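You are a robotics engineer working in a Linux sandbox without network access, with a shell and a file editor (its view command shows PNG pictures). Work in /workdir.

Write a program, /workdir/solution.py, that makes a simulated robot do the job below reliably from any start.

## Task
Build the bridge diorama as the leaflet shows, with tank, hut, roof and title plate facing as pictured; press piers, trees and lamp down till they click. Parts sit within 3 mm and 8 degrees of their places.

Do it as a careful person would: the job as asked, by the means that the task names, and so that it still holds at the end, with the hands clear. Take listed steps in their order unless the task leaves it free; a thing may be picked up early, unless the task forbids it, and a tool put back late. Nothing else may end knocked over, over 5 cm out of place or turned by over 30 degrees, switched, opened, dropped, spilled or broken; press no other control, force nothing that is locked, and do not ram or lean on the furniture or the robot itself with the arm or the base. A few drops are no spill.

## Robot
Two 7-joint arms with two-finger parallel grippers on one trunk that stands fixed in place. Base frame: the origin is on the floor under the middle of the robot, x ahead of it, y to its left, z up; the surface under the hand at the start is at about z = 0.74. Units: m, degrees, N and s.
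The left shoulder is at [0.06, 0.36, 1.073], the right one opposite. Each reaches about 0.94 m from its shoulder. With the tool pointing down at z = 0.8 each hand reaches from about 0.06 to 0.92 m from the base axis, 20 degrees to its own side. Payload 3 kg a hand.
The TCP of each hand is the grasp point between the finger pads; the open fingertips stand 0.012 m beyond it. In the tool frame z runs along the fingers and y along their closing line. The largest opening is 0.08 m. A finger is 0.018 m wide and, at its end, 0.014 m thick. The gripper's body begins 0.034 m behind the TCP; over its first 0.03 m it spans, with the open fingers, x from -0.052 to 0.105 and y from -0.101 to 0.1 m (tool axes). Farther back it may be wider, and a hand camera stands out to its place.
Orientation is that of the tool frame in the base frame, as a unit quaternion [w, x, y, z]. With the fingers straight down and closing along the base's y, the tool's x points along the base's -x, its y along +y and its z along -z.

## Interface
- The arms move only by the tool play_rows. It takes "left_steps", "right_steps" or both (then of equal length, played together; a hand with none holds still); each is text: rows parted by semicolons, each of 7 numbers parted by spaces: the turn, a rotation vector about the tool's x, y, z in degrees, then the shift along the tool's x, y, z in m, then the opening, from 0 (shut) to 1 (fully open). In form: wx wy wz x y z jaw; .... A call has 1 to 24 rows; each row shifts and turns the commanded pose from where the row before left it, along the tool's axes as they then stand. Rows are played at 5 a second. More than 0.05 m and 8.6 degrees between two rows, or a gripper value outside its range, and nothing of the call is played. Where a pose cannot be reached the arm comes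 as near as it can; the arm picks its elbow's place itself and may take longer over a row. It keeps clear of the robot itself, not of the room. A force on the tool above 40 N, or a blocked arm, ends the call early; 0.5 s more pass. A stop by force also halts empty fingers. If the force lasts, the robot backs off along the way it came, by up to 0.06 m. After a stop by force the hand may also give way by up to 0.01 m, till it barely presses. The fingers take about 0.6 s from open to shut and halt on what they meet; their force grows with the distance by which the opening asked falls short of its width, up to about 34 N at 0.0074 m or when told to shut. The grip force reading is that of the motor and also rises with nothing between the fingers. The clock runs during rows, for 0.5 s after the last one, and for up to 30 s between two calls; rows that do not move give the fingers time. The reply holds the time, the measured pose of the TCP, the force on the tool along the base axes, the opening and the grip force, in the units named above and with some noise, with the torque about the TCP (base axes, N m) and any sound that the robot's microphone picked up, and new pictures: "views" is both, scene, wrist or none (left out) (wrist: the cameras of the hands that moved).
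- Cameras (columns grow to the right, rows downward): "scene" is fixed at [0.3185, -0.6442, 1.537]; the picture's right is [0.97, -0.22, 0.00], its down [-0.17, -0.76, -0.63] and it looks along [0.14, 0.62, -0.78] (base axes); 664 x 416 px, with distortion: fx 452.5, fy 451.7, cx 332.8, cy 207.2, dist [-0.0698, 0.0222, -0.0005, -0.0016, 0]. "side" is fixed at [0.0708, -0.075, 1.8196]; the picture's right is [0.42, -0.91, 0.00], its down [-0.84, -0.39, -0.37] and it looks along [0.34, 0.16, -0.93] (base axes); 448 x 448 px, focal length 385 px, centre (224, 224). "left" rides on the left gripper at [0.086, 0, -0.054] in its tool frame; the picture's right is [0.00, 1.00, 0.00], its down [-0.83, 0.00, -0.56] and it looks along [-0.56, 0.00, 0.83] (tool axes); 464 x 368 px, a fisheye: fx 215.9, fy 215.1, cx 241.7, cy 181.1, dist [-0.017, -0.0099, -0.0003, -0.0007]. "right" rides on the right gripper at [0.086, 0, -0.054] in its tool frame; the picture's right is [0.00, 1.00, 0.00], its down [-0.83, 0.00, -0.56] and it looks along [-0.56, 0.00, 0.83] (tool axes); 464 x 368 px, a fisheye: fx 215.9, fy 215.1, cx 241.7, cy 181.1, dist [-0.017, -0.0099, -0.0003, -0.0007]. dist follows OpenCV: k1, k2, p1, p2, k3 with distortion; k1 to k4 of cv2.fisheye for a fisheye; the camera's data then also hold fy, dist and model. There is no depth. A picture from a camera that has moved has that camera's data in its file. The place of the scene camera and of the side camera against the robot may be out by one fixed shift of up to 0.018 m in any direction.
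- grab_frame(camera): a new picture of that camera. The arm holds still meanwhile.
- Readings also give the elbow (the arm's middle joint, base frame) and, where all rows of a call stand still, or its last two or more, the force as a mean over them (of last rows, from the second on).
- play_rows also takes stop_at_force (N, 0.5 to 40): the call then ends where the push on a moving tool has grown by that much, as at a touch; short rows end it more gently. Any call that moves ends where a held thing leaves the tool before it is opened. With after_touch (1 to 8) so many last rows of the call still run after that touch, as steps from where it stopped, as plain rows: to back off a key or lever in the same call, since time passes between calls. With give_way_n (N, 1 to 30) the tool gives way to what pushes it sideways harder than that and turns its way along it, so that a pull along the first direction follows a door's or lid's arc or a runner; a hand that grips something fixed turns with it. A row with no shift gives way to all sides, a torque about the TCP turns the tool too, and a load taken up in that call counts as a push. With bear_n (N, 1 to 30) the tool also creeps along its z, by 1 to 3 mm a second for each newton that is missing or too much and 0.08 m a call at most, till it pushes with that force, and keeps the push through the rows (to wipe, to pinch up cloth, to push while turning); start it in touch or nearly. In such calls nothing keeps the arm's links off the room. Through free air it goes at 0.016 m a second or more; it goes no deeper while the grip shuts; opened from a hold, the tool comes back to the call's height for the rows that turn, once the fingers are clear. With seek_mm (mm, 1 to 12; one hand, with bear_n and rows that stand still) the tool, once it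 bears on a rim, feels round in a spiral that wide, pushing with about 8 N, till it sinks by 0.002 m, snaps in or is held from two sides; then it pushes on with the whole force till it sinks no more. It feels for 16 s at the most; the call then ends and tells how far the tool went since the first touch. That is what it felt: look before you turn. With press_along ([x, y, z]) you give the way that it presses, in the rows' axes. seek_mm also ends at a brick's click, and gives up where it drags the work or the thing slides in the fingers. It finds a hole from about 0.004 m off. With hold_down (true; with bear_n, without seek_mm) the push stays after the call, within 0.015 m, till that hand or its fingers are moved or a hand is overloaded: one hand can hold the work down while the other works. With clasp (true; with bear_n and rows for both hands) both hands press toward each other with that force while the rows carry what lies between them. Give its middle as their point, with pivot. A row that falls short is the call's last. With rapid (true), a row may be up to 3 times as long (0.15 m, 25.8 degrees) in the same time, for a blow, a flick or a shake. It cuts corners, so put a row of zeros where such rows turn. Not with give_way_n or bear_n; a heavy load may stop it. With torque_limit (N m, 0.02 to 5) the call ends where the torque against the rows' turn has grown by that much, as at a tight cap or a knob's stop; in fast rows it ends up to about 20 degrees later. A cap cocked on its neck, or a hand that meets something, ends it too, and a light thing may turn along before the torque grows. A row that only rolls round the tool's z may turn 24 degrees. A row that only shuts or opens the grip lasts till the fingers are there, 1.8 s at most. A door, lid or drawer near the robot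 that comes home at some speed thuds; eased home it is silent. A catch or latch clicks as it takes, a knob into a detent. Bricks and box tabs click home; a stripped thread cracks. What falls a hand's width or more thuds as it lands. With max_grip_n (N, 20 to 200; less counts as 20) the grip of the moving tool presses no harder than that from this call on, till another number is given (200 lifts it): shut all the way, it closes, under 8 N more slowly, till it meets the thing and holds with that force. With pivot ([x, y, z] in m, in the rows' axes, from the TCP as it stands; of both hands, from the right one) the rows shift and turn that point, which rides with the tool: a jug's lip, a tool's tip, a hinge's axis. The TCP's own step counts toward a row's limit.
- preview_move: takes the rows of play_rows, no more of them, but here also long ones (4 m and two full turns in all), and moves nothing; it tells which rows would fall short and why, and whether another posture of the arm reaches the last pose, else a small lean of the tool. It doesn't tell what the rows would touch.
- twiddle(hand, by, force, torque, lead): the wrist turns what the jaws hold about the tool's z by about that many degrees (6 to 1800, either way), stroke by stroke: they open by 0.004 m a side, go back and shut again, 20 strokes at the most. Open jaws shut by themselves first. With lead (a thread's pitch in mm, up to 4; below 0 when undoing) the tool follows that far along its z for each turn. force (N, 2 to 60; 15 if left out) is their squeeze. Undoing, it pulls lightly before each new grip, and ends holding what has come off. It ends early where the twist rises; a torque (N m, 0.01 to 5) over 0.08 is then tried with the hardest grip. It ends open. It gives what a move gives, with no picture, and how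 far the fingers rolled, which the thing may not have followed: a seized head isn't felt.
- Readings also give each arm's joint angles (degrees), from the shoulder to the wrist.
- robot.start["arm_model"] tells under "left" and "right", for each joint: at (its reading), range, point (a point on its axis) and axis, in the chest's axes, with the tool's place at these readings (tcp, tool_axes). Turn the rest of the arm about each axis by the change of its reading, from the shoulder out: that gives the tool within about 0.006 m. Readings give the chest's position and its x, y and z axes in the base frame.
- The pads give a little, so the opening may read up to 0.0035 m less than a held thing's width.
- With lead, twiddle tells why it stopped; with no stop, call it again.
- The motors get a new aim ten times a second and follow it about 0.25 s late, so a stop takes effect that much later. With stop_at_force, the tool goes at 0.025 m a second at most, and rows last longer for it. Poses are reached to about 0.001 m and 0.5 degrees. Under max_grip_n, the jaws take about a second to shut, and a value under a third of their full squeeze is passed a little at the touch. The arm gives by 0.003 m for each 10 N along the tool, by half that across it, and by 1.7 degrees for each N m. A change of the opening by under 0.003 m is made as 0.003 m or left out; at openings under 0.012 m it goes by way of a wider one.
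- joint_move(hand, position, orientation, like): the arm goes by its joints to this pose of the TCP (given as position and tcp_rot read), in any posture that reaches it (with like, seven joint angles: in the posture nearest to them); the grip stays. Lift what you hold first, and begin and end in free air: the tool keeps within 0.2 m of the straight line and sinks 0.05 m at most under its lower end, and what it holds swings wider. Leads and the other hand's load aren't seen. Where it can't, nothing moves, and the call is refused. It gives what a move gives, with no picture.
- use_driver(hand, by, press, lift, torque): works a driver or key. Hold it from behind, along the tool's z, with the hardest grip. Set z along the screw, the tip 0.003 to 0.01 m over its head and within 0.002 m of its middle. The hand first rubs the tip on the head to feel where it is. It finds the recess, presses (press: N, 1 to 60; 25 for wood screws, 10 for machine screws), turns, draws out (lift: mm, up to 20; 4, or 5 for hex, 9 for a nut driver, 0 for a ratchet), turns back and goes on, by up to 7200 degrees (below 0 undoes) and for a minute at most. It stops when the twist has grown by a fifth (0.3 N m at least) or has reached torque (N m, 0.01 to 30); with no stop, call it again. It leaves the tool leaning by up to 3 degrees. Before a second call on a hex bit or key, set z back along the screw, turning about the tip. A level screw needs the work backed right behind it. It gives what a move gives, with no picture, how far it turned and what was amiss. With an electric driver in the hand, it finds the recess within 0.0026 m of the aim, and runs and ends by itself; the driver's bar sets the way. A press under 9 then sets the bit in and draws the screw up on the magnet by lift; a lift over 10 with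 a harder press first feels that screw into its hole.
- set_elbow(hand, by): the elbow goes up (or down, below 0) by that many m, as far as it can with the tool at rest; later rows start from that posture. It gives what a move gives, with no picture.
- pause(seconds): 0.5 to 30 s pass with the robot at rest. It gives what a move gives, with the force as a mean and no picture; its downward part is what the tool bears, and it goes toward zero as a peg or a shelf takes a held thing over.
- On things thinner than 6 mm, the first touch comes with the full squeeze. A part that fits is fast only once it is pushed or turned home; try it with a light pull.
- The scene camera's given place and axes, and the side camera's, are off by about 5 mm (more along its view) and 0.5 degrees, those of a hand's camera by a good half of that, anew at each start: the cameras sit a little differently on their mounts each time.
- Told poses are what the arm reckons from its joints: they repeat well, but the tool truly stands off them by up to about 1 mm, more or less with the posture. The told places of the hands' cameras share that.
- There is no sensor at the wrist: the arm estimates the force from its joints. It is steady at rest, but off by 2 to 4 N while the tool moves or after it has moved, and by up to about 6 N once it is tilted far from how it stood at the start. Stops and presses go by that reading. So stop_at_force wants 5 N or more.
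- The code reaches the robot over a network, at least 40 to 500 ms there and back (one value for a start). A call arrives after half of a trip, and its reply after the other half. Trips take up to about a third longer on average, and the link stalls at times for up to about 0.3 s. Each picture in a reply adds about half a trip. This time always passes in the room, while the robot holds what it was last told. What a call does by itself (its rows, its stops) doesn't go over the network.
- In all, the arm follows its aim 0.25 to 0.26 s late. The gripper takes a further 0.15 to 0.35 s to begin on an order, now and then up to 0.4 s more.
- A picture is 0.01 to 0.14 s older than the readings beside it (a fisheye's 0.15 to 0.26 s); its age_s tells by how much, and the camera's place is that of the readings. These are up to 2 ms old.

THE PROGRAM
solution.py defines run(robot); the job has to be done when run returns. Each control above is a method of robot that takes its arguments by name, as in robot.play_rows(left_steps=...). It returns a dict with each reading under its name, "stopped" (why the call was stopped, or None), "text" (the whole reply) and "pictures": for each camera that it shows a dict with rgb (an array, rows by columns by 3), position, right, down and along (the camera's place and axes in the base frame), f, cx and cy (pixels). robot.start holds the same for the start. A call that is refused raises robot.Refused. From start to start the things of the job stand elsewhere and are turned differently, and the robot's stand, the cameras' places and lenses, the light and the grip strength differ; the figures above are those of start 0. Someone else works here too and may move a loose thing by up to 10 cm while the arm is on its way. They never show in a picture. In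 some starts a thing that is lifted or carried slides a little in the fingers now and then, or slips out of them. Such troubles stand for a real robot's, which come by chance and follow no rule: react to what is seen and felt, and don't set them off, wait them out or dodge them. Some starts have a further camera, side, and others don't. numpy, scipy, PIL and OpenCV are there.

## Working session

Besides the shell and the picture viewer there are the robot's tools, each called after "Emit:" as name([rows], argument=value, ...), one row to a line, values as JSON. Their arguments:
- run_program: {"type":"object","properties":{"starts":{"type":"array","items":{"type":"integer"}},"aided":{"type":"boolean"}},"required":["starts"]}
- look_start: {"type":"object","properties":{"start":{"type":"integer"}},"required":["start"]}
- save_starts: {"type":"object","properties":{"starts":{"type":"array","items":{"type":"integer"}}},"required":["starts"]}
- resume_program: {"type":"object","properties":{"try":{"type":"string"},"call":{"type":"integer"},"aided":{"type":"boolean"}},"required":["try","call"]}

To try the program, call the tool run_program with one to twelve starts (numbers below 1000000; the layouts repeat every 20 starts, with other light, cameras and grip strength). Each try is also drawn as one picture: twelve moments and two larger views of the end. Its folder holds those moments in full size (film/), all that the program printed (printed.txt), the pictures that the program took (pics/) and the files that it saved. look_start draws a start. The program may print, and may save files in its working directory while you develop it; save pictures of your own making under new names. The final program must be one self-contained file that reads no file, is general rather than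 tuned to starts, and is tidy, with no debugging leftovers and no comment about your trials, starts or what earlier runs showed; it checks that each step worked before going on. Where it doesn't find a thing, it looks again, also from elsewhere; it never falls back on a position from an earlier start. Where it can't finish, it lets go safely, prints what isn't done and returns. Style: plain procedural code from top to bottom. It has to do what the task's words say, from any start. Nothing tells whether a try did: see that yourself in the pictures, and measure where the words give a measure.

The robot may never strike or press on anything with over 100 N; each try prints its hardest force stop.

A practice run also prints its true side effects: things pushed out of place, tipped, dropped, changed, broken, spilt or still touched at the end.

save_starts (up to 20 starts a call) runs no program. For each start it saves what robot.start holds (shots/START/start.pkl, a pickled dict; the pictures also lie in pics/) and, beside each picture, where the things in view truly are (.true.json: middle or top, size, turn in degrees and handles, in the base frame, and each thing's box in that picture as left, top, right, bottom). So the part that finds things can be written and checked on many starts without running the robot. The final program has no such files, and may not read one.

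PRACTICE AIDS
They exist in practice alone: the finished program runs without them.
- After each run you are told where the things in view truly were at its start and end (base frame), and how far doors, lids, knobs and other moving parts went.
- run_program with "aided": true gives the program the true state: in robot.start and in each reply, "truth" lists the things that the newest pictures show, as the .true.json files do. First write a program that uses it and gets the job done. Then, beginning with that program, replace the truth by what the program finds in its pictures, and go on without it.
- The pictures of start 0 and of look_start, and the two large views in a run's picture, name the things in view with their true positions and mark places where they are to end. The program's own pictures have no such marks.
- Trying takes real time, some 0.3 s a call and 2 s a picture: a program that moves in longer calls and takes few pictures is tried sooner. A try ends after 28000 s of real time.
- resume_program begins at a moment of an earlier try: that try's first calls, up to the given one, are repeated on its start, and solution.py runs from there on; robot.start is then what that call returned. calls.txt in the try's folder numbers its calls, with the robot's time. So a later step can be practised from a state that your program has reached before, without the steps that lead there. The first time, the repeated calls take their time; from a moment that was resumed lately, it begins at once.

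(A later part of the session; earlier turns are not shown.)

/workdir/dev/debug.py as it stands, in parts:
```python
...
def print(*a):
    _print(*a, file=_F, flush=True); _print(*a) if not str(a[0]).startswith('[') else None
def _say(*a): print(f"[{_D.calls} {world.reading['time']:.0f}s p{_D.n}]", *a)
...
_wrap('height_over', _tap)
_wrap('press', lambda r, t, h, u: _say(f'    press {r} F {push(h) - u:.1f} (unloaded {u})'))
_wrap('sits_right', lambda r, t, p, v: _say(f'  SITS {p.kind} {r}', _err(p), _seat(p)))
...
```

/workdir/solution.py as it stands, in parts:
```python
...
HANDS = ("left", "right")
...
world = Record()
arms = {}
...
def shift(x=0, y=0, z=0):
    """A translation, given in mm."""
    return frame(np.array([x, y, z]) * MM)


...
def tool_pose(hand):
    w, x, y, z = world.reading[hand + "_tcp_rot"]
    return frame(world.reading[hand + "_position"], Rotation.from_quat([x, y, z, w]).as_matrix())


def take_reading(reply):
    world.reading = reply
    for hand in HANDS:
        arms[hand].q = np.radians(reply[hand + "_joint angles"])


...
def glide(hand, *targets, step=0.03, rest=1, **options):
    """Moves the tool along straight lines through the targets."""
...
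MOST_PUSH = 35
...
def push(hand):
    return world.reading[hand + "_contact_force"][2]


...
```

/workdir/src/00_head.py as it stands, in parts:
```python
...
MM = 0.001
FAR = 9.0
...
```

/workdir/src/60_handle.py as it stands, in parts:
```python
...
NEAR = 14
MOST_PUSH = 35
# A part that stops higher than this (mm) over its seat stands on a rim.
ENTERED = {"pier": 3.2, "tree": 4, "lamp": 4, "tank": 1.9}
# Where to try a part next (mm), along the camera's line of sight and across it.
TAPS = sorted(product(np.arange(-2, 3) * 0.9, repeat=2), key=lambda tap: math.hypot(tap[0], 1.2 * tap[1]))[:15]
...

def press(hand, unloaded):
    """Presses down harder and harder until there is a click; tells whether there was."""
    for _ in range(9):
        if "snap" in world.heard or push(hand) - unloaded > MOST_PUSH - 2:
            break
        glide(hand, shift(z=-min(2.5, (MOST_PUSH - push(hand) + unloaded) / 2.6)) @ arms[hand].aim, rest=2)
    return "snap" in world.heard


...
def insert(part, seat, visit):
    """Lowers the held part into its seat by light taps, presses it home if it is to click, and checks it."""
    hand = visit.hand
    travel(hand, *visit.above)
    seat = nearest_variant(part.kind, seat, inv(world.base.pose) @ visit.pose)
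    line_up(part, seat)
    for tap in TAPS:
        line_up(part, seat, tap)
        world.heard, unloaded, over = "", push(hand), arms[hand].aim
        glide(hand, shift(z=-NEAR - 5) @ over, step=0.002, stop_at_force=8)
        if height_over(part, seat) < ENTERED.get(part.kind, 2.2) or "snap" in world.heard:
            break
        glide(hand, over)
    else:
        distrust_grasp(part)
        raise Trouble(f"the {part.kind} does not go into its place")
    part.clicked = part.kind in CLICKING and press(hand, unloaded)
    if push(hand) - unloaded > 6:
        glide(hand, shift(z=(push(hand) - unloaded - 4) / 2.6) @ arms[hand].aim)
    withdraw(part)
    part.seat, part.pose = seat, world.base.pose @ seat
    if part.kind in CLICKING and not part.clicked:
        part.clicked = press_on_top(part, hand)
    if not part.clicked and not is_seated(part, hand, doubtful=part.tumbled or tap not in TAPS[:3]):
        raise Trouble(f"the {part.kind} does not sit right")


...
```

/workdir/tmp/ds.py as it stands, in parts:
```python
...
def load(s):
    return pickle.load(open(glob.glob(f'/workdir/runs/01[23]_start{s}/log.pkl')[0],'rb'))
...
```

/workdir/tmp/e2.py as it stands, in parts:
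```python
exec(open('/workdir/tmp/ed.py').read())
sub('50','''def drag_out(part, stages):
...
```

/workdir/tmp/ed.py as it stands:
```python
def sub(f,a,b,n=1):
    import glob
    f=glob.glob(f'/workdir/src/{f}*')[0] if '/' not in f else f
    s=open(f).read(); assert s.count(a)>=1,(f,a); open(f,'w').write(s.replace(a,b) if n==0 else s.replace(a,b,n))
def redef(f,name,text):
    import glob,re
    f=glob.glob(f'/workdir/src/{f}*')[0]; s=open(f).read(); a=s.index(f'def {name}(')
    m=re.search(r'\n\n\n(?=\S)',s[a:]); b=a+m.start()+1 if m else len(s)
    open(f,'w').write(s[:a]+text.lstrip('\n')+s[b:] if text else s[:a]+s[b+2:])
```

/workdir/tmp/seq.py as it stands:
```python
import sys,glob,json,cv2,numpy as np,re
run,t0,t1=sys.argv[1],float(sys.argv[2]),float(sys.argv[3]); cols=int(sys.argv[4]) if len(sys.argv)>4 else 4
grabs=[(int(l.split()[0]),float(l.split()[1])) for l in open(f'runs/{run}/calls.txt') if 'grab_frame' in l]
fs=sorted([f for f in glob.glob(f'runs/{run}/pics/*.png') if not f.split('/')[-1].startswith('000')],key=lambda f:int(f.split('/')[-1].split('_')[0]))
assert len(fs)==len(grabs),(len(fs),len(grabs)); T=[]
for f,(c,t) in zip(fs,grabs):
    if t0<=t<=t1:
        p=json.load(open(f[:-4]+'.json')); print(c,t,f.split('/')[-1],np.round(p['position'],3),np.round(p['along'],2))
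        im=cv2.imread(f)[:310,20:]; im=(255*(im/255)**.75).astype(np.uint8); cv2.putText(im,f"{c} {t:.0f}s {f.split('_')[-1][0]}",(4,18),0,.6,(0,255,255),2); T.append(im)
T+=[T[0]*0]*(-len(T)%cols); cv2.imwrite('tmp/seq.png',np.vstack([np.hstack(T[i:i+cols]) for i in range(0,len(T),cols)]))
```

Emit:
resume_program(try="050_start166", call=141)

```text
start 166: the program ran to its end; ended at 232 s after 0 calls; force stops 1, the hardest at 79 N; side effects: dio base is still touched; dio pier0 is still touched; picture: runs/051_start166/film.png
truly, at the start (base frame, m): diorama base middle [0.377, 0.144, 0.765], turned 91.0 degrees; bridge truss middle [0.492, 0.504, 0.757], turned -80.0 degrees; bridge truss middle [0.541, 0.376, 0.757], turned -87.0 degrees; bridge deck middle [0.621, 0.478, 0.745], turned -92.0 degrees; guard hut middle [0.504, -0.321, 0.757], turned -13.0 degrees; hut roof middle [0.439, -0.125, 0.751], turned -80.0 degrees; title plate middle [0.374, -0.102, 0.749], turned -77.0 degrees; forest green model middle [0.578, -0.223, 0.757], turned -37.0 degrees; bridge pier middle [0.407, 0.402, 0.75], turned 5.0 degrees; model tree middle [0.573, -0.097, 0.753], turned -89.0 degrees; bridge pier middle [0.282, 0.52, 0.75], turned 128.0 degrees; model tree middle [0.349, -0.297, 0.753], turned 92.0 degrees; model street lamp middle [0.354, -0.195, 0.748], turned 156.0 degrees; blue retail carton middle [0.806, -0.253, 0.815], turned -92.0 degrees; blue retail carton middle [0.806, -0.25, 0.765], turned -88.0 degrees; diorama leaflet middle [0.724, 0.107, 0.873], turned -89.0 degrees
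truly, at the end (base frame, m): diorama base middle [0.377, 0.144, 0.765], turned 91.0 degrees; bridge truss middle [0.492, 0.504, 0.757], turned -80.0 degrees; bridge truss middle [0.541, 0.376, 0.757], turned -87.0 degrees; bridge deck middle [0.621, 0.478, 0.745], turned -92.0 degrees; guard hut middle [0.504, -0.321, 0.757], turned -13.0 degrees; hut roof middle [0.439, -0.125, 0.751], turned -80.0 degrees; title plate middle [0.374, -0.102, 0.749], turned -77.0 degrees; forest green model middle [0.578, -0.223, 0.757], turned -37.0 degrees; bridge pier middle [0.375, 0.103, 0.77], turned -89.0 degrees; model tree middle [0.573, -0.097, 0.753], turned -89.0 degrees; bridge pier middle [0.282, 0.52, 0.75], turned 128.0 degrees; model tree middle [0.349, -0.297, 0.753], turned 92.0 degrees; model street lamp middle [0.354, -0.195, 0.748], turned 156.0 degrees; diorama leaflet middle [0.724, 0.107, 0.873], turned -89.0 degrees
truly, parts that move: green gift box lid flap turns from 90 (shut) to 0 (open) degrees: 0 at the start, 0 to 0 on the way, 0 at the end; green gift box lid turns from 90 (shut) to 0 (open) degrees: 0 at the start, 0 to 0 on the way, 0 at the end; green gift box right lid wing turns from 90 (shut) to 0 (open) degrees: 0 at the start, 0 to 0 on the way, 0 at the end
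None [-6.8, 2.7, 19.5] [0.3773, 0.1037, 0.7711] 0.0198
```

```bash
cd /workdir; cp tmp/final_v4.py solution.py; sed -n 176,215p runs/050_start166/calls.txt | awk '{printf "%s:%s%s ",$1,$2,substr($4,1,1)}'
```

```text
176:276.5g 177:288.7j 178:291.2j 179:292.6p 180:293.4p 181:293.5g 182:295.0p 183:297.0p 184:298.4p 185:300.0p 186:301.0j 187:301.8p 188:301.9g 189:305.3p 190:306.1p 191:306.2g 192:307.6p 193:310.1p 194:311.3p 195:312.5p 196:313.5p 197:314.7p 198:316.3p 199:320.1j 200:322.1j 201:323.1p 202:323.9p 203:324.0g 204:326.2p 205:328.3p 206:329.5p 207:331.1p 208:332.5j 209:333.3p 210:333.4g 211:334.7p 212:336.3p 213:337.8p 214:339.0p 215:340.8p 
```

```bash
cd /workdir; cp runs/051_start166/solution.py solution.py; export OMP_NUM_THREADS=1; python3 tmp/seq.py 050_start166 130 200 3 | cut -c1-90
```

```text
76 132.8 092_left.png [0.403 0.475 0.877] [ 0.05 -0.56 -0.83]
84 145.6 101_left.png [0.379 0.554 0.89 ] [ 0.01  0.56 -0.83]
95 164.6 114_left.png [0.539 0.589 0.821] [-0.9   0.   -0.43]
104 179.7 125_left.png [0.393 0.661 0.945] [-0.44 -0.   -0.9 ]
114 194.2 136_left.png [0.382 0.539 0.886] [ 0.    0.56 -0.83]
```

Emit:
resume_program(try="050_start166", call=109)

```text
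start 166: the program ran to its end; ended at 187 s after 0 calls; force stops 0; side effects: none; picture: runs/052_start166/film.png
truly, at the start (base frame, m): diorama base middle [0.377, 0.144, 0.765], turned 91.0 degrees; bridge truss middle [0.492, 0.504, 0.757], turned -80.0 degrees; bridge truss middle [0.541, 0.376, 0.757], turned -87.0 degrees; bridge deck middle [0.621, 0.478, 0.745], turned -92.0 degrees; guard hut middle [0.504, -0.321, 0.757], turned -13.0 degrees; hut roof middle [0.439, -0.125, 0.751], turned -80.0 degrees; title plate middle [0.374, -0.102, 0.749], turned -77.0 degrees; forest green model middle [0.578, -0.223, 0.757], turned -37.0 degrees; bridge pier middle [0.407, 0.402, 0.75], turned 5.0 degrees; model tree middle [0.573, -0.097, 0.753], turned -89.0 degrees; bridge pier middle [0.282, 0.52, 0.75], turned 128.0 degrees; model tree middle [0.349, -0.297, 0.753], turned 92.0 degrees; model street lamp middle [0.354, -0.195, 0.748], turned 156.0 degrees; blue retail carton middle [0.806, -0.253, 0.815], turned -92.0 degrees; blue retail carton middle [0.806, -0.25, 0.765], turned -88.0 degrees; diorama leaflet middle [0.724, 0.107, 0.873], turned -89.0 degrees
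truly, at the end (base frame, m): diorama base middle [0.377, 0.144, 0.765], turned 91.0 degrees; bridge truss middle [0.492, 0.504, 0.757], turned -80.0 degrees; bridge truss middle [0.541, 0.376, 0.757], turned -87.0 degrees; bridge deck middle [0.621, 0.478, 0.745], turned -92.0 degrees; guard hut middle [0.504, -0.321, 0.757], turned -13.0 degrees; hut roof middle [0.439, -0.125, 0.751], turned -80.0 degrees; title plate middle [0.374, -0.102, 0.749], turned -77.0 degrees; forest green model middle [0.578, -0.223, 0.757], turned -37.0 degrees; bridge pier middle [0.382, 0.624, 0.753], turned 0.0 degrees; model tree middle [0.573, -0.097, 0.753], turned -89.0 degrees; bridge pier middle [0.282, 0.52, 0.75], turned 128.0 degrees; model tree middle [0.349, -0.297, 0.753], turned 92.0 degrees; model street lamp middle [0.354, -0.195, 0.748], turned 156.0 degrees; green flock jar middle [0.786, 0.62, 0.776], turned -102.0 degrees; brown flock jar middle [0.798, 0.545, 0.776], turned -88.0 degrees; yellow flock jar middle [0.786, 0.47, 0.776], turned -74.0 degrees
truly, parts that move: green gift box lid flap turns from 90 (shut) to 0 (open) degrees: 0 at the start, 0 to 0 on the way, 0 at the end; green gift box lid turns from 90 (shut) to 0 (open) degrees: 0 at the start, 0 to 0 on the way, 0 at the end; green gift box right lid wing turns from 90 (shut) to 0 (open) degrees: 0 at the start, 0 to 0 on the way, 0 at the end
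None [-0.8, -0.3, 0.1] [0.449, 0.661, 0.8099] 0.0298
```

```bash
cd /workdir; cp tmp/final_v4.py solution.py
```

```text
(no output)
```

View /workdir/tmp/seq.png

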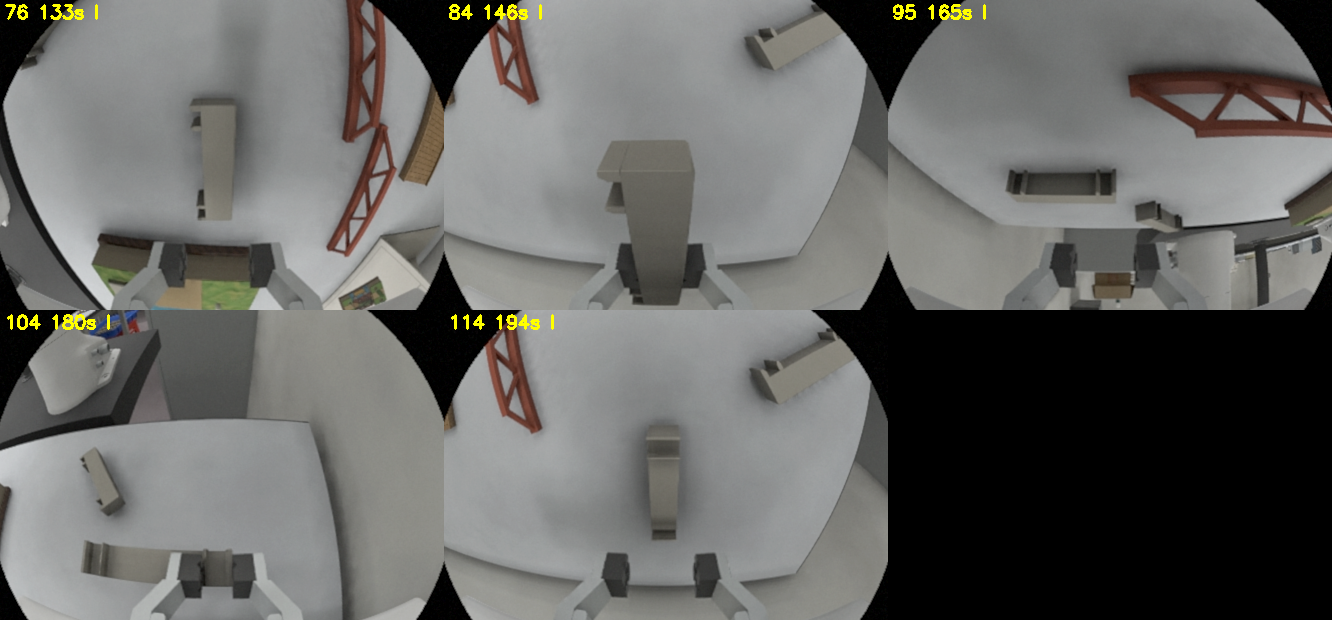

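```bash
cd /workdir; cp runs/051_start166/solution.py solution.py; sed -n 126,142p runs/050_start166/calls.txt | awk '{printf "%s:%s%s ",$1,$2,substr($4,1,1)}'
```

```text
126:213.6p 127:215.8p 128:216.8p 129:217.6p 130:217.7g 131:219.1p 132:221.5p 133:222.7p 134:223.9p 135:225.1p 136:226.3p 137:227.6p 138:228.8p 139:230.0p 140:231.2p 141:232.4p 142:233.4p 
```

Emit:
resume_program(try="050_start166", call=132)

```text
start 166: the program ran to its end; ended at 222 s after 0 calls; force stops 0; side effects: dio pier0 is still touched; picture: runs/053_start166/film.png
truly, at the start (base frame, m): diorama base middle [0.377, 0.144, 0.765], turned 91.0 degrees; bridge truss middle [0.492, 0.504, 0.757], turned -80.0 degrees; bridge truss middle [0.541, 0.376, 0.757], turned -87.0 degrees; bridge deck middle [0.621, 0.478, 0.745], turned -92.0 degrees; guard hut middle [0.504, -0.321, 0.757], turned -13.0 degrees; hut roof middle [0.439, -0.125, 0.751], turned -80.0 degrees; title plate middle [0.374, -0.102, 0.749], turned -77.0 degrees; forest green model middle [0.578, -0.223, 0.757], turned -37.0 degrees; bridge pier middle [0.407, 0.402, 0.75], turned 5.0 degrees; model tree middle [0.573, -0.097, 0.753], turned -89.0 degrees; bridge pier middle [0.282, 0.52, 0.75], turned 128.0 degrees; model tree middle [0.349, -0.297, 0.753], turned 92.0 degrees; model street lamp middle [0.354, -0.195, 0.748], turned 156.0 degrees; blue retail carton middle [0.806, -0.253, 0.815], turned -92.0 degrees; blue retail carton middle [0.806, -0.25, 0.765], turned -88.0 degrees; diorama leaflet middle [0.724, 0.107, 0.873], turned -89.0 degrees
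truly, at the end (base frame, m): diorama base middle [0.377, 0.144, 0.765], turned 91.0 degrees; bridge truss middle [0.492, 0.504, 0.757], turned -80.0 degrees; bridge truss middle [0.541, 0.376, 0.757], turned -87.0 degrees; bridge deck middle [0.621, 0.478, 0.745], turned -92.0 degrees; guard hut middle [0.504, -0.321, 0.757], turned -13.0 degrees; hut roof middle [0.439, -0.125, 0.751], turned -80.0 degrees; title plate middle [0.374, -0.102, 0.749], turned -77.0 degrees; forest green model middle [0.578, -0.223, 0.757], turned -37.0 degrees; bridge pier middle [0.374, 0.104, 0.77], turned -90.0 degrees; model tree middle [0.573, -0.097, 0.753], turned -89.0 degrees; bridge pier middle [0.282, 0.52, 0.75], turned 128.0 degrees; model tree middle [0.349, -0.297, 0.753], turned 92.0 degrees; model street lamp middle [0.354, -0.195, 0.748], turned 156.0 degrees; diorama leaflet middle [0.724, 0.107, 0.873], turned -89.0 degrees
stopped in row 9 (left hand): the force on the tool changed by as much as was asked; the commanded pose now lies on the row's line, as far along as the tool got [-0.8, -2.1, 0.9] [0.3764, 0.1044, 0.7772] 0.0195
```

```bash
cd /workdir; cp tmp/final_v4.py solution.py; grep -h "press\|stopped" runs/03[23]*/log.txt | grep -v "left the tool" | sed -E 's/^\[[^]]*\] *//' | awk '{ if ($1=="press") print $1,$2,int($4/5)*5; else print substr($0,1,170)}' | sort | uniq -c | sort -k2 | head -40
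```

```text
     27 play_rows stopped: None heard: thud
      5 play_rows stopped: None heard: thud, thud
      1 press True 0
     10 press True 10
     24 press True 15
     30 press True 20
      6 press True 25
```

```bash
cd /workdir; cat > dev/press166.py <<'E'
def run(robot):
    world.robot, world.heard = robot, ""
    for h in HANDS: arms[h] = Record(load=None, jaw=0)
    take_reading(robot.start); hand = 'left'; arms[hand].aim = tool_pose(hand); unloaded = -1
    for i in range(10):
        d = min(2.5, (MOST_PUSH - push(hand) + unloaded) / 2.6)
        s = glide(hand, shift(z=-d) @ arms[hand].aim, rest=2); r = world.reading
        print(i, round(d, 1), r['left_position'], round(arms[hand].aim[2, 3], 4), r['left_contact_force'], r['left_moment'], r['left_finger_gap'], r.get('heard'), s)
E
cat src/*.py dev/press166.py > solution.py; grep -h "TAP pier" runs/02[789]*/log.txt runs/03[023]*/log.txt | awk '{print $7}' | sort -n | uniq -c | tr '\n' ' ' | tr -s ' '; echo; for k in tree lamp; do grep -h "TAP $k" runs/02[789]*/log.txt runs/03[023]*/log.txt | awk '{print $7}' | sort -n | uniq -c | tr '\n' ' ' | tr -s ' '; echo; done; grep -h "TAP pier" runs/02[789]*/log.txt runs/03[023]*/log.txt | sed -E 's/.*tap-axes \[([^ ]*) .*/\1/' | sort -n | uniq -c | tr '\n' ' ' | tr -s ' '
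```

```text
 1 -0.7 1 -0.2 2 -0.1 1 0.1 2 0.6 4 0.7 1 0.8 4 0.9 8 1.0 8 1.1 17 1.2 12 1.3 10 1.4 7 1.5 6 1.6 5 1.7 1 1.8 1 2.0 1 5.2 
 2 0.7 1 0.8 2 0.9 3 1.0 6 1.1 11 1.2 13 1.3 3 1.4 4 1.5 6 1.6 10 1.7 6 1.8 5 1.9 2 2.0 3 2.1 1 2.2 1 2.3 1 2.5 1 2.7 
 2 0.3 2 1.2 7 1.3 4 1.4 5 1.5 7 1.6 5 1.7 8 1.8 1 1.9 2 2.0 1 9.0 
 2 -1.3 1 -1.2 2 -1.1 5 -1.0 1 -0.9 1 -0.8 5 -0.7 2 -0.6 4 -0.5 4 -0.4 10 -0.3 2 -0.2 5 -0.1 8 -0.0 7 0.0 8 0.1 2 0.2 7 0.3 2 0.4 1 0.5 1 0.6 4 0.7 2 1.0 2 1.1 4 1.3 
```

Emit:
resume_program(try="050_start166", call=132)

```text
start 166: the program ran to its end; ended at 234 s after 10 calls; force stops 0; side effects: dio pier0 is still touched; picture: runs/054_start166/film.png
truly, at the start (base frame, m): diorama base middle [0.377, 0.144, 0.765], turned 91.0 degrees; bridge truss middle [0.492, 0.504, 0.757], turned -80.0 degrees; bridge truss middle [0.541, 0.376, 0.757], turned -87.0 degrees; bridge deck middle [0.621, 0.478, 0.745], turned -92.0 degrees; guard hut middle [0.504, -0.321, 0.757], turned -13.0 degrees; hut roof middle [0.439, -0.125, 0.751], turned -80.0 degrees; title plate middle [0.374, -0.102, 0.749], turned -77.0 degrees; forest green model middle [0.578, -0.223, 0.757], turned -37.0 degrees; bridge pier middle [0.407, 0.402, 0.75], turned 5.0 degrees; model tree middle [0.573, -0.097, 0.753], turned -89.0 degrees; bridge pier middle [0.282, 0.52, 0.75], turned 128.0 degrees; model tree middle [0.349, -0.297, 0.753], turned 92.0 degrees; model street lamp middle [0.354, -0.195, 0.748], turned 156.0 degrees; blue retail carton middle [0.806, -0.253, 0.815], turned -92.0 degrees; blue retail carton middle [0.806, -0.25, 0.765], turned -88.0 degrees; diorama leaflet middle [0.724, 0.107, 0.873], turned -89.0 degrees
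truly, at the end (base frame, m): diorama base middle [0.377, 0.144, 0.765], turned 91.0 degrees; bridge truss middle [0.492, 0.504, 0.757], turned -80.0 degrees; bridge truss middle [0.541, 0.376, 0.757], turned -87.0 degrees; bridge deck middle [0.621, 0.478, 0.745], turned -92.0 degrees; guard hut middle [0.504, -0.321, 0.757], turned -13.0 degrees; hut roof middle [0.439, -0.125, 0.751], turned -80.0 degrees; title plate middle [0.374, -0.102, 0.749], turned -77.0 degrees; forest green model middle [0.578, -0.223, 0.757], turned -37.0 degrees; bridge pier middle [0.375, 0.103, 0.77], turned -89.0 degrees; model tree middle [0.573, -0.097, 0.753], turned -89.0 degrees; bridge pier middle [0.282, 0.52, 0.75], turned 128.0 degrees; model tree middle [0.349, -0.297, 0.753], turned 92.0 degrees; model street lamp middle [0.354, -0.195, 0.748], turned 156.0 degrees; diorama leaflet middle [0.724, 0.107, 0.873], turned -89.0 degrees
0 2.5 [0.3769, 0.1043, 0.7771] 0.7747 [-1.2, -0.8, 6.8] [0.23, 0.38, 0.0] 0.0195 None None
1 2.5 [0.3771, 0.1041, 0.7769] 0.7722 [-0.1, -1.0, 12.2] [0.31, 0.38, -0.06] 0.0195 None None
2 2.5 [0.3771, 0.1041, 0.7769] 0.7697 [-2.6, -0.6, 18.6] [0.38, 0.37, -0.06] 0.0195 None None
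3 2.5 [0.3771, 0.1041, 0.7768] 0.7672 [-4.9, 1.2, 26.0] [0.28, 0.29, -0.03] 0.0195 None None
4 2.5 [0.3771, 0.1041, 0.7768] 0.7647 [-6.3, 2.7, 31.6] [0.23, 0.23, -0.08] 0.0195 None None
5 0.9 [0.3771, 0.1043, 0.7761] 0.7638 [-5.5, 4.5, 32.3] [0.19, 0.14, -0.1] 0.0198 None None
6 0.7 [0.3775, 0.1041, 0.7747] 0.7631 [-5.0, 3.4, 30.2] [0.22, 0.12, -0.05] 0.0195 None None
7 1.5 [0.3775, 0.104, 0.7738] 0.7617 [-5.2, 3.3, 31.1] [0.28, 0.08, -0.01] 0.0195 None None
8 1.1 [0.3777, 0.1038, 0.773] 0.7605 [-5.4, 3.8, 31.5] [0.23, 0.11, 0.0] 0.0195 None None
9 1.0 [0.3779, 0.104, 0.7722] 0.7596 [-3.9, 2.8, 31.5] [0.24, 0.16, 0.0] 0.0195 None None
```

```bash
cd /workdir; cp tmp/final_v4.py solution.py
```

```text
(no output)
```

```bash
cd /workdir; export OMP_NUM_THREADS=1; python3 - <<'E'
exec(open('/workdir/tmp/ed.py').read())
sub('60','''MOST_PUSH = 35
''','''MOST_PUSH = 35
# A pier that lets the hand sink farther than this is sliding in the fingers, which would then strike its socket.
CLICK_TRAVEL = {"pier": 2.2 * MM}
''')
sub('60','''def press(hand, unloaded):
    """Presses down harder and harder until there is a click; tells whether there was."""
    for _ in range(9):
        if "snap" in world.heard or push(hand) - unloaded > MOST_PUSH - 2:
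''','''def press(hand, unloaded, most_travel=FAR):
    """Presses down harder and harder until there is a click; tells whether there was."""
    lowest = tool_pose(hand)[2, 3] - most_travel
    for _ in range(9):
        if "snap" in world.heard or push(hand) - unloaded > MOST_PUSH - 2 or tool_pose(hand)[2, 3] < lowest:
''')
sub('60','''CLICKING and press(hand, unloaded)''','''CLICKING and press(hand, unloaded, CLICK_TRAVEL.get(part.kind, FAR))''')
sub('/workdir/dev/debug.py',"lambda r, t, h, u: _say(f'    press","lambda r, t, h, u, m=0: _say(f'    press")
E
for s in 050_start165 042_start125; do python3 - $s <<'E'
import sys,glob,json,numpy as np
run=sys.argv[1]; C=[l.split() for l in open(f'runs/{run}/calls.txt')]
g=[int(c[0]) for c in C if c[3]=='grab_frame']
fs=sorted([f for f in glob.glob(f'runs/{run}/pics/*.json') if not f.split('/')[-1].startswith('000')],key=lambda f:int(f.split('/')[-1].split('_')[0]))
far=[c for c,f in zip(g,fs) if c>100 and json.load(open(f))['position'][0]>.8 and 'right' in f]; print(run,far)
print(' '.join(f'{c[0]}:{float(c[1])-float(p[1]):.1f}{c[3][0]}' for p,c in zip(C,C[1:]) if far and far[0]-12<=int(c[0])<=far[-1]+16))
E
done
```

```text
050_start165 [429]
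417:1.6j 418:0.8p 419:0.1g 420:2.6j 421:0.8p 422:0.1g 423:15.8j 424:1.8j 425:1.7j 426:1.8j 427:1.4p 428:0.9p 429:0.1g 430:1.4p 431:2.0p 432:1.7p 433:1.6p 434:1.4j 435:2.1j 436:2.1j 437:0.8p 438:0.1g 439:1.6p 440:1.6p 441:1.2p 442:1.2p 443:1.4p 444:1.5j 445:0.8p
042_start125 [335]
323:0.9p 324:0.2g 325:6.2p 326:2.8p 327:1.3p 328:1.5p 329:0.9p 330:0.2g 331:8.6j 332:1.8j 333:1.7p 334:0.9p 335:0.2g 336:2.6p 337:2.1p 338:2.3p 339:1.6p 340:2.9j 341:2.3j 342:0.9p 343:0.2g 344:1.6p 345:1.7p 346:1.4p 347:1.3p 348:1.6p 349:2.5j 350:0.8p 351:0.2g
```

```bash
cd /workdir && cmp solution.py tmp/final_v4.py && echo same_as_v4; cat mk.sh; ls src dev | head -60; cat src/*.py > /tmp/v5cand.py; diff /tmp/v5cand.py tmp/final_v4.py
```

```text
same_as_v4
#!/bin/bash
cd /workdir
case "$1" in final) cat src/*.py;; drops) cat src/*.py dev/debug.py dev/drops.py;; *) cat src/*.py dev/debug.py;; esac > solution.py
python3 -m py_compile solution.py && python3 -m pyflakes solution.py 2>/dev/null | head
dev:
bench.py
collect.py
debug.py
drops.py
ex1.py
ex2.py
ex3.py
ex4.py
ex5.py
fake.py
kin0.py
kin1.py
lg.sh
lib0.py
meas.py
mkres.sh
mot0.py
mot1.py
off.py
press166.py
rep.py
res65.py
resume.py
roam.py
shapefit.py

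src:
00_head.py
10_geometry.py
20_models.py
30_camera.py
32_fit.py
34_find.py
40_arm.py
45_look.py
50_plan.py
60_handle.py
70_job.py
1809,1810d1808
< # A pier that lets the hand sink farther than this is sliding in the fingers, which would then strike its socket.
< CLICK_TRAVEL = {"pier": 2.2 * MM}
1978c1976
< def press(hand, unloaded, most_travel=FAR):
---
> def press(hand, unloaded):
1980d1977
<     lowest = tool_pose(hand)[2, 3] - most_travel
1982c1979
<         if "snap" in world.heard or push(hand) - unloaded > MOST_PUSH - 2 or tool_pose(hand)[2, 3] < lowest:
---
>         if "snap" in world.heard or push(hand) - unloaded > MOST_PUSH - 2:
2017c2014
<     part.clicked = part.kind in CLICKING and press(hand, unloaded, CLICK_TRAVEL.get(part.kind, FAR))
---
>     part.clicked = part.kind in CLICKING and press(hand, unloaded)
```

```bash
cd /workdir && cat dev/press166.py; echo ------; cat tmp/score50.py | head -60; ls runs | tail -15
```

```text
def run(robot):
    world.robot, world.heard = robot, ""
    for h in HANDS: arms[h] = Record(load=None, jaw=0)
    take_reading(robot.start); hand = 'left'; arms[hand].aim = tool_pose(hand); unloaded = -1
    for i in range(10):
        d = min(2.5, (MOST_PUSH - push(hand) + unloaded) / 2.6)
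        s = glide(hand, shift(z=-d) @ arms[hand].aim, rest=2); r = world.reading
        print(i, round(d, 1), r['left_position'], round(arms[hand].aim[2, 3], 4), r['left_contact_force'], r['left_moment'], r['left_finger_gap'], r.get('heard'), s)
------
import sys; sys.path.insert(0,'/workdir/tmp')
from score42 import score
D={
160:"466 149 765 -93;501 148 791 87;430 151 791 88;466 149 780 -93;518 27 799 -93;518 27 820 -93;394 153 763 -93;466 142 798 -92;468 189 767 -93;529 269 822 15;464 109 767 -93;415 260 822 147;415 49 816 41",
161:"578 83 765 8;573 118 791 8;583 48 791 -172;579 83 780 8;689 156 799 8;689 156 820 -172;588 12 763 8;586 85 798 8;618 89 767 8;479 13 822 8;538 78 767 8;449 124 822 8;685 52 816 23",
162:"561 150 765 -90;597 150 791 -90;525 150 791 90;561 150 780 90;618 30 799 -90;618 31 820 -90;489 150 763 -90;562 142 798 -90;561 190 767 -90;505 258 822 0;561 110 767 -90;619 272 822 120;515 48 816 22",
163:"388 58 765 -87;352 57 791 -87;424 60 791 93;388 59 780 93;451 -58 799 -87;450 -58 820 -87;316 55 763 -87;389 51 798 -87;390 18 767 93;327 164 822 -105;386 98 767 -87;440 183 822 -57;347 -46 816 104",
164:"575 97 765 91;539 96 791 91;611 98 791 -89;575 97 780 -89;516 216 799 91;516 216 820 91;647 98 763 91;576 105 798 91;574 137 767 -89;520 -26 822 -29;576 57 767 -89;633 -10 822 -47;619 200 816 173",
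165:"608 101 765 -90;645 101 791 -90;572 100 791 -90;609 101 780 -90;665 -19 799 -90;665 -19 820 90;536 101 763 -90;609 94 798 -90;608 141 767 -90;666 223 822 19;608 61 767 -90;552 209 822 30;562 -1 816 -17",
166:"375 144 765 91;411 144 791 -89;340 143 791 -89;375 144 780 91;317 264 799 91;317 264 820 -89;447 145 763 91;376 151 798 91;376 104 767 -89;433 37 822 -11;375 184 767 -89;319 21 822 1;420 246 816 81",
167:"466 116 765 -90;430 116 791 90;502 115 791 -90;466 116 780 -90;523 -5 799 -90;523 -5 820 90;394 115 763 -90;467 109 798 -90;466 76 767 -90;410 224 822 -4;466 156 767 -90;524 238 822 60;420 14 816 -90",
168:"529 13 765 -107;495 23 791 -107;563 2 791 73;530 13 780 73;548 -119 799 -107;548 -119 820 73;460 34 763 -107;528 6 798 -107;541 51 767 73;621 112 822 115;518 -25 767 72;508 133 822 162;455 -71 816 105",
169:"588 44 765 89;553 46 791 -91;624 44 791 -91;588 45 780 89;534 165 799 89;534 165 820 -91;661 43 763 89;589 51 798 89;589 84 767 89;528 -77 822 28;588 4 767 89;642 -65 822 29;637 145 816 -28"}
for s,t in D.items(): score(s,t)
049_start65
050_start160
050_start161
050_start162
050_start163
050_start164
050_start165
050_start166
050_start167
050_start168
050_start169
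051_start166
052_start166
053_start166
054_start166
```

```bash
cd /workdir && sed -n 1795,2075p /tmp/v5cand.py
```

```text
    last = max(number for number, (kind, *_) in enumerate(STEPS) if kind == part.kind)
    built = np.concatenate([apply(world.base.pose @ shift(*place), SHAPES[kind].skin) for kind, *place in STEPS[:last]])
    if cKDTree(built).query(middle_of(part))[0] > 0.15:
        return False
    clutter, cost_now = world.clutter, pick_cost(part)
    world.clutter = np.r_[clutter, built]
    cost_then = pick_cost(part)
    world.clutter = clutter
    return cost_then > cost_now + 2 or cost_then == np.inf

# ---------------------------------------------------------------- handling

NEAR = 14
MOST_PUSH = 35
# A pier that lets the hand sink farther than this is sliding in the fingers, which would then strike its socket.
CLICK_TRAVEL = {"pier": 2.2 * MM}
# A part that stops higher than this (mm) over its seat stands on a rim.
ENTERED = {"pier": 3.2, "tree": 4, "lamp": 4, "tank": 1.9}
# Where to try a part next (mm), along the camera's line of sight and across it.
TAPS = sorted(product(np.arange(-2, 3) * 0.9, repeat=2), key=lambda tap: math.hypot(tap[0], 1.2 * tap[1]))[:15]


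def gap(hand):
    return world.reading[hand + "_finger_gap"] / MM


def push(hand):
    return world.reading[hand + "_contact_force"][2]


def check_grip(part):
    if gap(part.hand) < 1:
        raise Trouble(f"the {part.kind} is not in the fingers")


def distrust_grasp(part):
    """Makes a held part go by way of the table, where it is looked at and taken afresh."""
    part.grasp, part.askew = Record(**vars(part.grasp)), True


def has_turned(part):
    return abs(gap(part.hand) - part.span) > 2.5


def let_go(part):
    hand = part.hand
    part.pose = tool_pose(hand) @ inv(part.held)
    part.hand = arms[hand].load = None
    set_jaws(hand, part.grasp.opening)


def close_on(part, hand, grasp, tool):
    """Takes the open fingers the last way to a part and shuts them on it."""
    glide(hand, tool @ shift(z=-STRAIGHT), rest=0)
    if glide(hand, tool, stop_at_force=12) and apart(tool_pose(hand), tool)[0] > 2:
        part.lost = not part.hand
        raise Trouble(f"the fingers met something beside the {part.kind}")
    set_jaws(hand, 0)
    if not max(1, (grasp.width - 5) * grasp.final) < gap(hand) < grasp.width + 4:
        set_jaws(hand, grasp.opening)
        part.lost = not part.hand
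        raise Trouble(f"the fingers did not close on the {part.kind}")


def take_up(part, hand, grasp):
    part.hand, part.grasp, part.held, part.span = hand, grasp, grasp.pose, gap(hand)
    part.examined = part.askew = False
    arms[hand].load = part


def pick(part, visit):
    """Finds a part afresh from above it and lifts it; False if it lies too differently for this visit."""
    hand, grasp = visit.hand, visit.grasp
    travel(hand, *visit.behind)
    set_jaws(hand, grasp.opening)
    views = [snapshot(hand)]
    check_neighbours(part, views[0])
    if not spot_again(part, views):
        part.lost = True
        raise Trouble(f"the {part.kind} is not where it was")
    make_sure(part, views)
    pose = nearest_variant(part.kind, part.pose, visit.pose)
    tool = pose @ grasp.pose
    way_in = -np.outer(WAY[WAY <= STRAIGHT], tool[:3, 2]) * MM
    if len(views) > 1 or max(apart(pose, visit.pose)) > 8 or hand_room(tool, grasp, obstacles(part), way_in) < 0:
        return False
    close_on(part, hand, grasp, tool)
    take_up(part, hand, grasp)
    if glide(hand, shift(z=STRAIGHT) @ tool, pose @ inv(visit.pose) @ visit.above[1]):
        raise Trouble(f"the {part.kind} is caught")
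    check_grip(part)
    return True


def look_at_load(part):
    """A picture by which the held part's place in the fingers is measured; it may have slid far down."""
    part.held = part.grasp.pose
    view = snapshot(part.hand)
    check_grip(part)
    level = unit(np.cross(view.tool[:3, 1], (0, 0, 1)))
    axes = np.array([level, np.cross((0, 0, 1), level), (0, 0, 1)]).T
    quality, pose = rank(part, [part.pose], [view], IN_FINGERS, axes)[0]
    slid_quality, slid = rank(part, [shift(z=-depth) @ part.pose for depth in (5, 9, 13)], [view], IN_FINGERS, axes)[0]
    part.pose = slid if slid_quality > quality + 0.07 else pose
    part.held = inv(part.pose) @ view.tool
    return view


def withdraw(part):
    """Lets a part go and takes the hand away along its fingers."""
    hand = part.hand
    let_go(part)
    glide(hand, arms[hand].aim @ shift(z=-STRAIGHT), arms[hand].aim @ shift(z=-HOVER))


def lay(part, visit, any_way=False):
    """Puts the held part down on the table; if any way will do, it has to be looked at afterwards."""
    hand = visit.hand
    travel(hand, *visit.above)
    check_neighbours(part, look_at_load(part))
    any_way = any_way or part.askew or has_turned(part)
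    if not visits(part, [visit.pose], [(hand, visit.grasp)]) or room_round(part, visit.pose) < 3 * MM:
        raise Trouble(f"the place for the {part.kind} is no longer free")
    tool = visit.pose @ part.held
    glide(hand, shift(z=STRAIGHT) @ tool, rest=0)
    touched = glide(hand, shift(z=4) @ tool, rest=0, stop_at_force=10)
    if touched and not any_way and apart(tool_pose(hand), tool)[0] > 12:
        world.clutter = np.r_[world.clutter, apply(visit.pose, SHAPES[part.kind].skin)]
        raise Trouble(f"something is in the {part.kind}'s way")
    if not (touched and any_way):
        glide(hand, shift(z=-1.5 if visit.pose[2, 2] > 0.99 else -0.7) @ tool, step=0.002, stop_at_force=8)
    withdraw(part)
    part.pose, part.lost, part.sure = visit.pose, any_way, not part.tumbled


def drag(part, start, end):
    """Sets the shut fingertips lightly on a part and draws it along; it has to be looked at afterwards."""
    hand, tool = start.hand, start.pose @ start.grasp.pose
    travel(hand, *start.above)
    set_jaws(hand, 0)
    part.lost = True
    if not glide(hand, shift(z=10) @ tool, rest=0, stop_at_force=10):
        glide(hand, shift(z=-4) @ tool, step=0.002, stop_at_force=6)
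        pressed = shift(z=-1.5) @ tool_pose(hand)
        glide(hand, pressed)
        glide(hand, end.pose @ inv(start.pose) @ pressed, step=0.003, rest=3, stop_at_force=15)
        part.pose = end.pose
    glide(hand, shift(z=HOVER) @ arms[hand].aim)


def hand_over(part, visit):
    """Passes the held part to the other hand."""
    giver, taker, opening = visit.hand, visit.taker, part.grasp.opening
    travel(giver, *visit.above)
    look_at_load(part)
    arms[taker.hand].parked = False
    set_jaws(taker.hand, taker.grasp.opening)
    follow_route(taker.hand, *taker.behind)
    check_grip(part)
    close_on(part, taker.hand, taker.grasp, part.pose @ taker.grasp.pose)
    arms[giver].load = None
    take_up(part, taker.hand, taker.grasp)
    set_jaws(giver, opening)
    glide(giver, arms[giver].aim @ shift(z=-STRAIGHT), arms[giver].aim @ shift(z=-PARTED))
    check_grip(part)


def line_up(part, seat, tap=(0, 0)):
    """Holds a part just over its seat, as one picture shows the two."""
    view = look_at_load(part)
    follow_base([view])
    across = unit(view.tool[:3, 1] * (1, 1, 0))
    aside = frame((tap[0] * np.cross(across, (0, 0, 1)) + tap[1] * across + (0, 0, NEAR)) * MM)
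    tool = aside @ world.base.pose @ seat @ part.held
    if has_turned(part) or glide(part.hand, tool @ inv(view.tool) @ arms[part.hand].aim, stop_at_force=10):
        distrust_grasp(part)
        raise Trouble(f"the {part.kind} is askew in the fingers, or something is in its way")


def height_over(part, seat):
    return (inv(world.base.pose @ seat) @ tool_pose(part.hand) @ inv(part.held))[2, 3] / MM


def press(hand, unloaded, most_travel=FAR):
    """Presses down harder and harder until there is a click; tells whether there was."""
    lowest = tool_pose(hand)[2, 3] - most_travel
    for _ in range(9):
        if "snap" in world.heard or push(hand) - unloaded > MOST_PUSH - 2 or tool_pose(hand)[2, 3] < lowest:
            break
        glide(hand, shift(z=-min(2.5, (MOST_PUSH - push(hand) + unloaded) / 2.6)) @ arms[hand].aim, rest=2)
    return "snap" in world.heard


def press_on_top(part, hand):
    """Presses a seated part down with the shut fingertips; tells whether it clicks."""
    top = apply(part.pose, (0, 0, 20 * MM if part.kind == "pier" else SHAPES[part.kind].vertices[:, 2].max()))
    tool = frame(top, arms[hand].aim[:3, :3]) @ shift(z=-12)
    set_jaws(hand, 0)
    glide(hand, shift(z=NEAR) @ tool)
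    unloaded = push(hand)
    glide(hand, shift(z=-3) @ tool, step=0.002, stop_at_force=8)
    clicked = press(hand, unloaded)
    glide(hand, shift(z=HOVER - 20) @ tool)
    return clicked


def insert(part, seat, visit):
    """Lowers the held part into its seat by light taps, presses it home if it is to click, and checks it."""
    hand = visit.hand
    travel(hand, *visit.above)
    seat = nearest_variant(part.kind, seat, inv(world.base.pose) @ visit.pose)
    line_up(part, seat)
    for tap in TAPS:
        line_up(part, seat, tap)
        world.heard, unloaded, over = "", push(hand), arms[hand].aim
        glide(hand, shift(z=-NEAR - 5) @ over, step=0.002, stop_at_force=8)
        if height_over(part, seat) < ENTERED.get(part.kind, 2.2) or "snap" in world.heard:
            break
        glide(hand, over)
    else:
        distrust_grasp(part)
        raise Trouble(f"the {part.kind} does not go into its place")
    part.clicked = part.kind in CLICKING and press(hand, unloaded, CLICK_TRAVEL.get(part.kind, FAR))
    if push(hand) - unloaded > 6:
        glide(hand, shift(z=(push(hand) - unloaded - 4) / 2.6) @ arms[hand].aim)
    withdraw(part)
    part.seat, part.pose = seat, world.base.pose @ seat
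    if part.kind in CLICKING and not part.clicked:
        part.clicked = press_on_top(part, hand)
    if not part.clicked and not is_seated(part, hand, doubtful=part.tumbled or tap not in TAPS[:3]):
        raise Trouble(f"the {part.kind} does not sit right")


def recover(trouble):
    """Brings the working hand up into free air, and notes a part that it has lost."""
    print(f"Setback: {trouble}.")
    for hand in sorted(HANDS, key=lambda hand: bool(arms[hand].load)):
        arm, part = arms[hand], arms[hand].load
        if part:
            arm.load = None
            play(hand, [np.zeros(6)] * 3)
            arm.load = part
            if gap(hand) < 1:
                let_go(part)
                part.pose, part.lost = resting(part.kind, frame(axes=part.pose[:3, :3]), *middle_of(part)[:2]), True
        if not arm.parked and not arm.load and not arms[other(hand)].parked:
            glide(hand, arm.aim @ shift(z=-HOVER))
        if not arm.parked and arm.aim[2, 3] < TABLE + 0.11:
            back = shift(z=STRAIGHT) @ arm.aim if arm.load else arm.aim @ shift(z=-STRAIGHT)
            glide(hand, back, shift(z=HOVER - STRAIGHT) @ back)

# ---------------------------------------------------------------- the job

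MOST_MOVES, MOST_SETBACKS = 30, 10
# A fit to pictures that show next to nothing of a thing fails with a numerical error.
SETBACKS = (Trouble, ValueError, IndexError)


def next_part(kind, seat):
    """The part to work on for a seat: one that is under way, else the nearest; looks for it if need be."""
    loose = [part for part in loose_parts() if part.kind == kind]
    loose = loose or [part for part in [look_for(kind, sweep())] if part]
    if not loose:
        raise Trouble(f"a {kind} is not to be seen")
    goal = (world.base.pose @ seat)[:3, 3]
    return min(loose, key=lambda part: (not part.hand, not part.handled, math.dist(middle_of(part), goal)))


def make_room(part, seat):
    """Helps a part that cannot go on: puts it down, looks at it anew or clears a loose part out of its way."""
    skin = SHAPES[part.kind].skin
    needed = cKDTree(np.r_[apply(part.pose, skin), apply(world.base.pose @ seat, skin)])
    room, name = min([(needed.query(apply(thing.pose, SHAPES[thing.kind].skin))[0].min(), thing.name)
                      for thing in loose_parts() if thing is not part], default=(FAR, None))
    if part.hand:
        advance(part, None)
    elif not part.examined or room > 0.04:
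        part.lost = True
        raise Trouble(f"no hand can bring the {part.kind} to its place")
    elif world.things[name].lost:
        hunt(world.things[name])
```

```bash
cd /workdir && cat runs/054_start166/printed.txt | head -30; echo; sed -n 120,150p runs/050_start166/calls.txt | cut -c1-200; cat runs/050_start166/printed.txt | head -40
```

```text
0 2.5 [0.3769, 0.1043, 0.7771] 0.7747 [-1.2, -0.8, 6.8] [0.23, 0.38, 0.0] 0.0195 None None
1 2.5 [0.3771, 0.1041, 0.7769] 0.7722 [-0.1, -1.0, 12.2] [0.31, 0.38, -0.06] 0.0195 None None
2 2.5 [0.3771, 0.1041, 0.7769] 0.7697 [-2.6, -0.6, 18.6] [0.38, 0.37, -0.06] 0.0195 None None
3 2.5 [0.3771, 0.1041, 0.7768] 0.7672 [-4.9, 1.2, 26.0] [0.28, 0.29, -0.03] 0.0195 None None
4 2.5 [0.3771, 0.1041, 0.7768] 0.7647 [-6.3, 2.7, 31.6] [0.23, 0.23, -0.08] 0.0195 None None
5 0.9 [0.3771, 0.1043, 0.7761] 0.7638 [-5.5, 4.5, 32.3] [0.19, 0.14, -0.1] 0.0198 None None
6 0.7 [0.3775, 0.1041, 0.7747] 0.7631 [-5.0, 3.4, 30.2] [0.22, 0.12, -0.05] 0.0195 None None
7 1.5 [0.3775, 0.104, 0.7738] 0.7617 [-5.2, 3.3, 31.1] [0.28, 0.08, -0.01] 0.0195 None None
8 1.1 [0.3777, 0.1038, 0.773] 0.7605 [-5.4, 3.8, 31.5] [0.23, 0.11, 0.0] 0.0195 None None
9 1.0 [0.3779, 0.104, 0.7722] 0.7596 [-3.9, 2.8, 31.5] [0.24, 0.16, 0.0] 0.0195 None None

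120 206.0 s joint_move
121 206.8 s play_rows
122 207.0 s grab_frame
123 211.2 s play_rows
124 212.0 s play_rows
125 212.1 s grab_frame
126 213.6 s play_rows
127 215.8 s play_rows
128 216.8 s play_rows
129 217.6 s play_rows
130 217.7 s grab_frame
131 219.1 s play_rows
132 221.5 s play_rows
133 222.7 s play_rows
134 223.9 s play_rows
135 225.1 s play_rows
136 226.3 s play_rows
137 227.6 s play_rows
138 228.8 s play_rows
139 230.0 s play_rows
140 231.2 s play_rows
141 232.4 s play_rows
142 233.4 s play_rows
143 235.0 s play_rows
144 236.6 s play_rows
145 237.8 s play_rows
146 239.1 s play_rows
147 241.2 s play_rows
148 242.5 s play_rows
149 243.7 s play_rows
150 244.9 s play_rows
Setback: the pier does not sit right.
Setback: the fingers did not close on the plate.
The diorama is built.
```

```bash
cd /workdir && ./mk.sh final && cp solution.py tmp/final_v5.py && awk 'length>120' solution.py | wc -l && wc -l solution.py
```

```text
0
2193 solution.py
```

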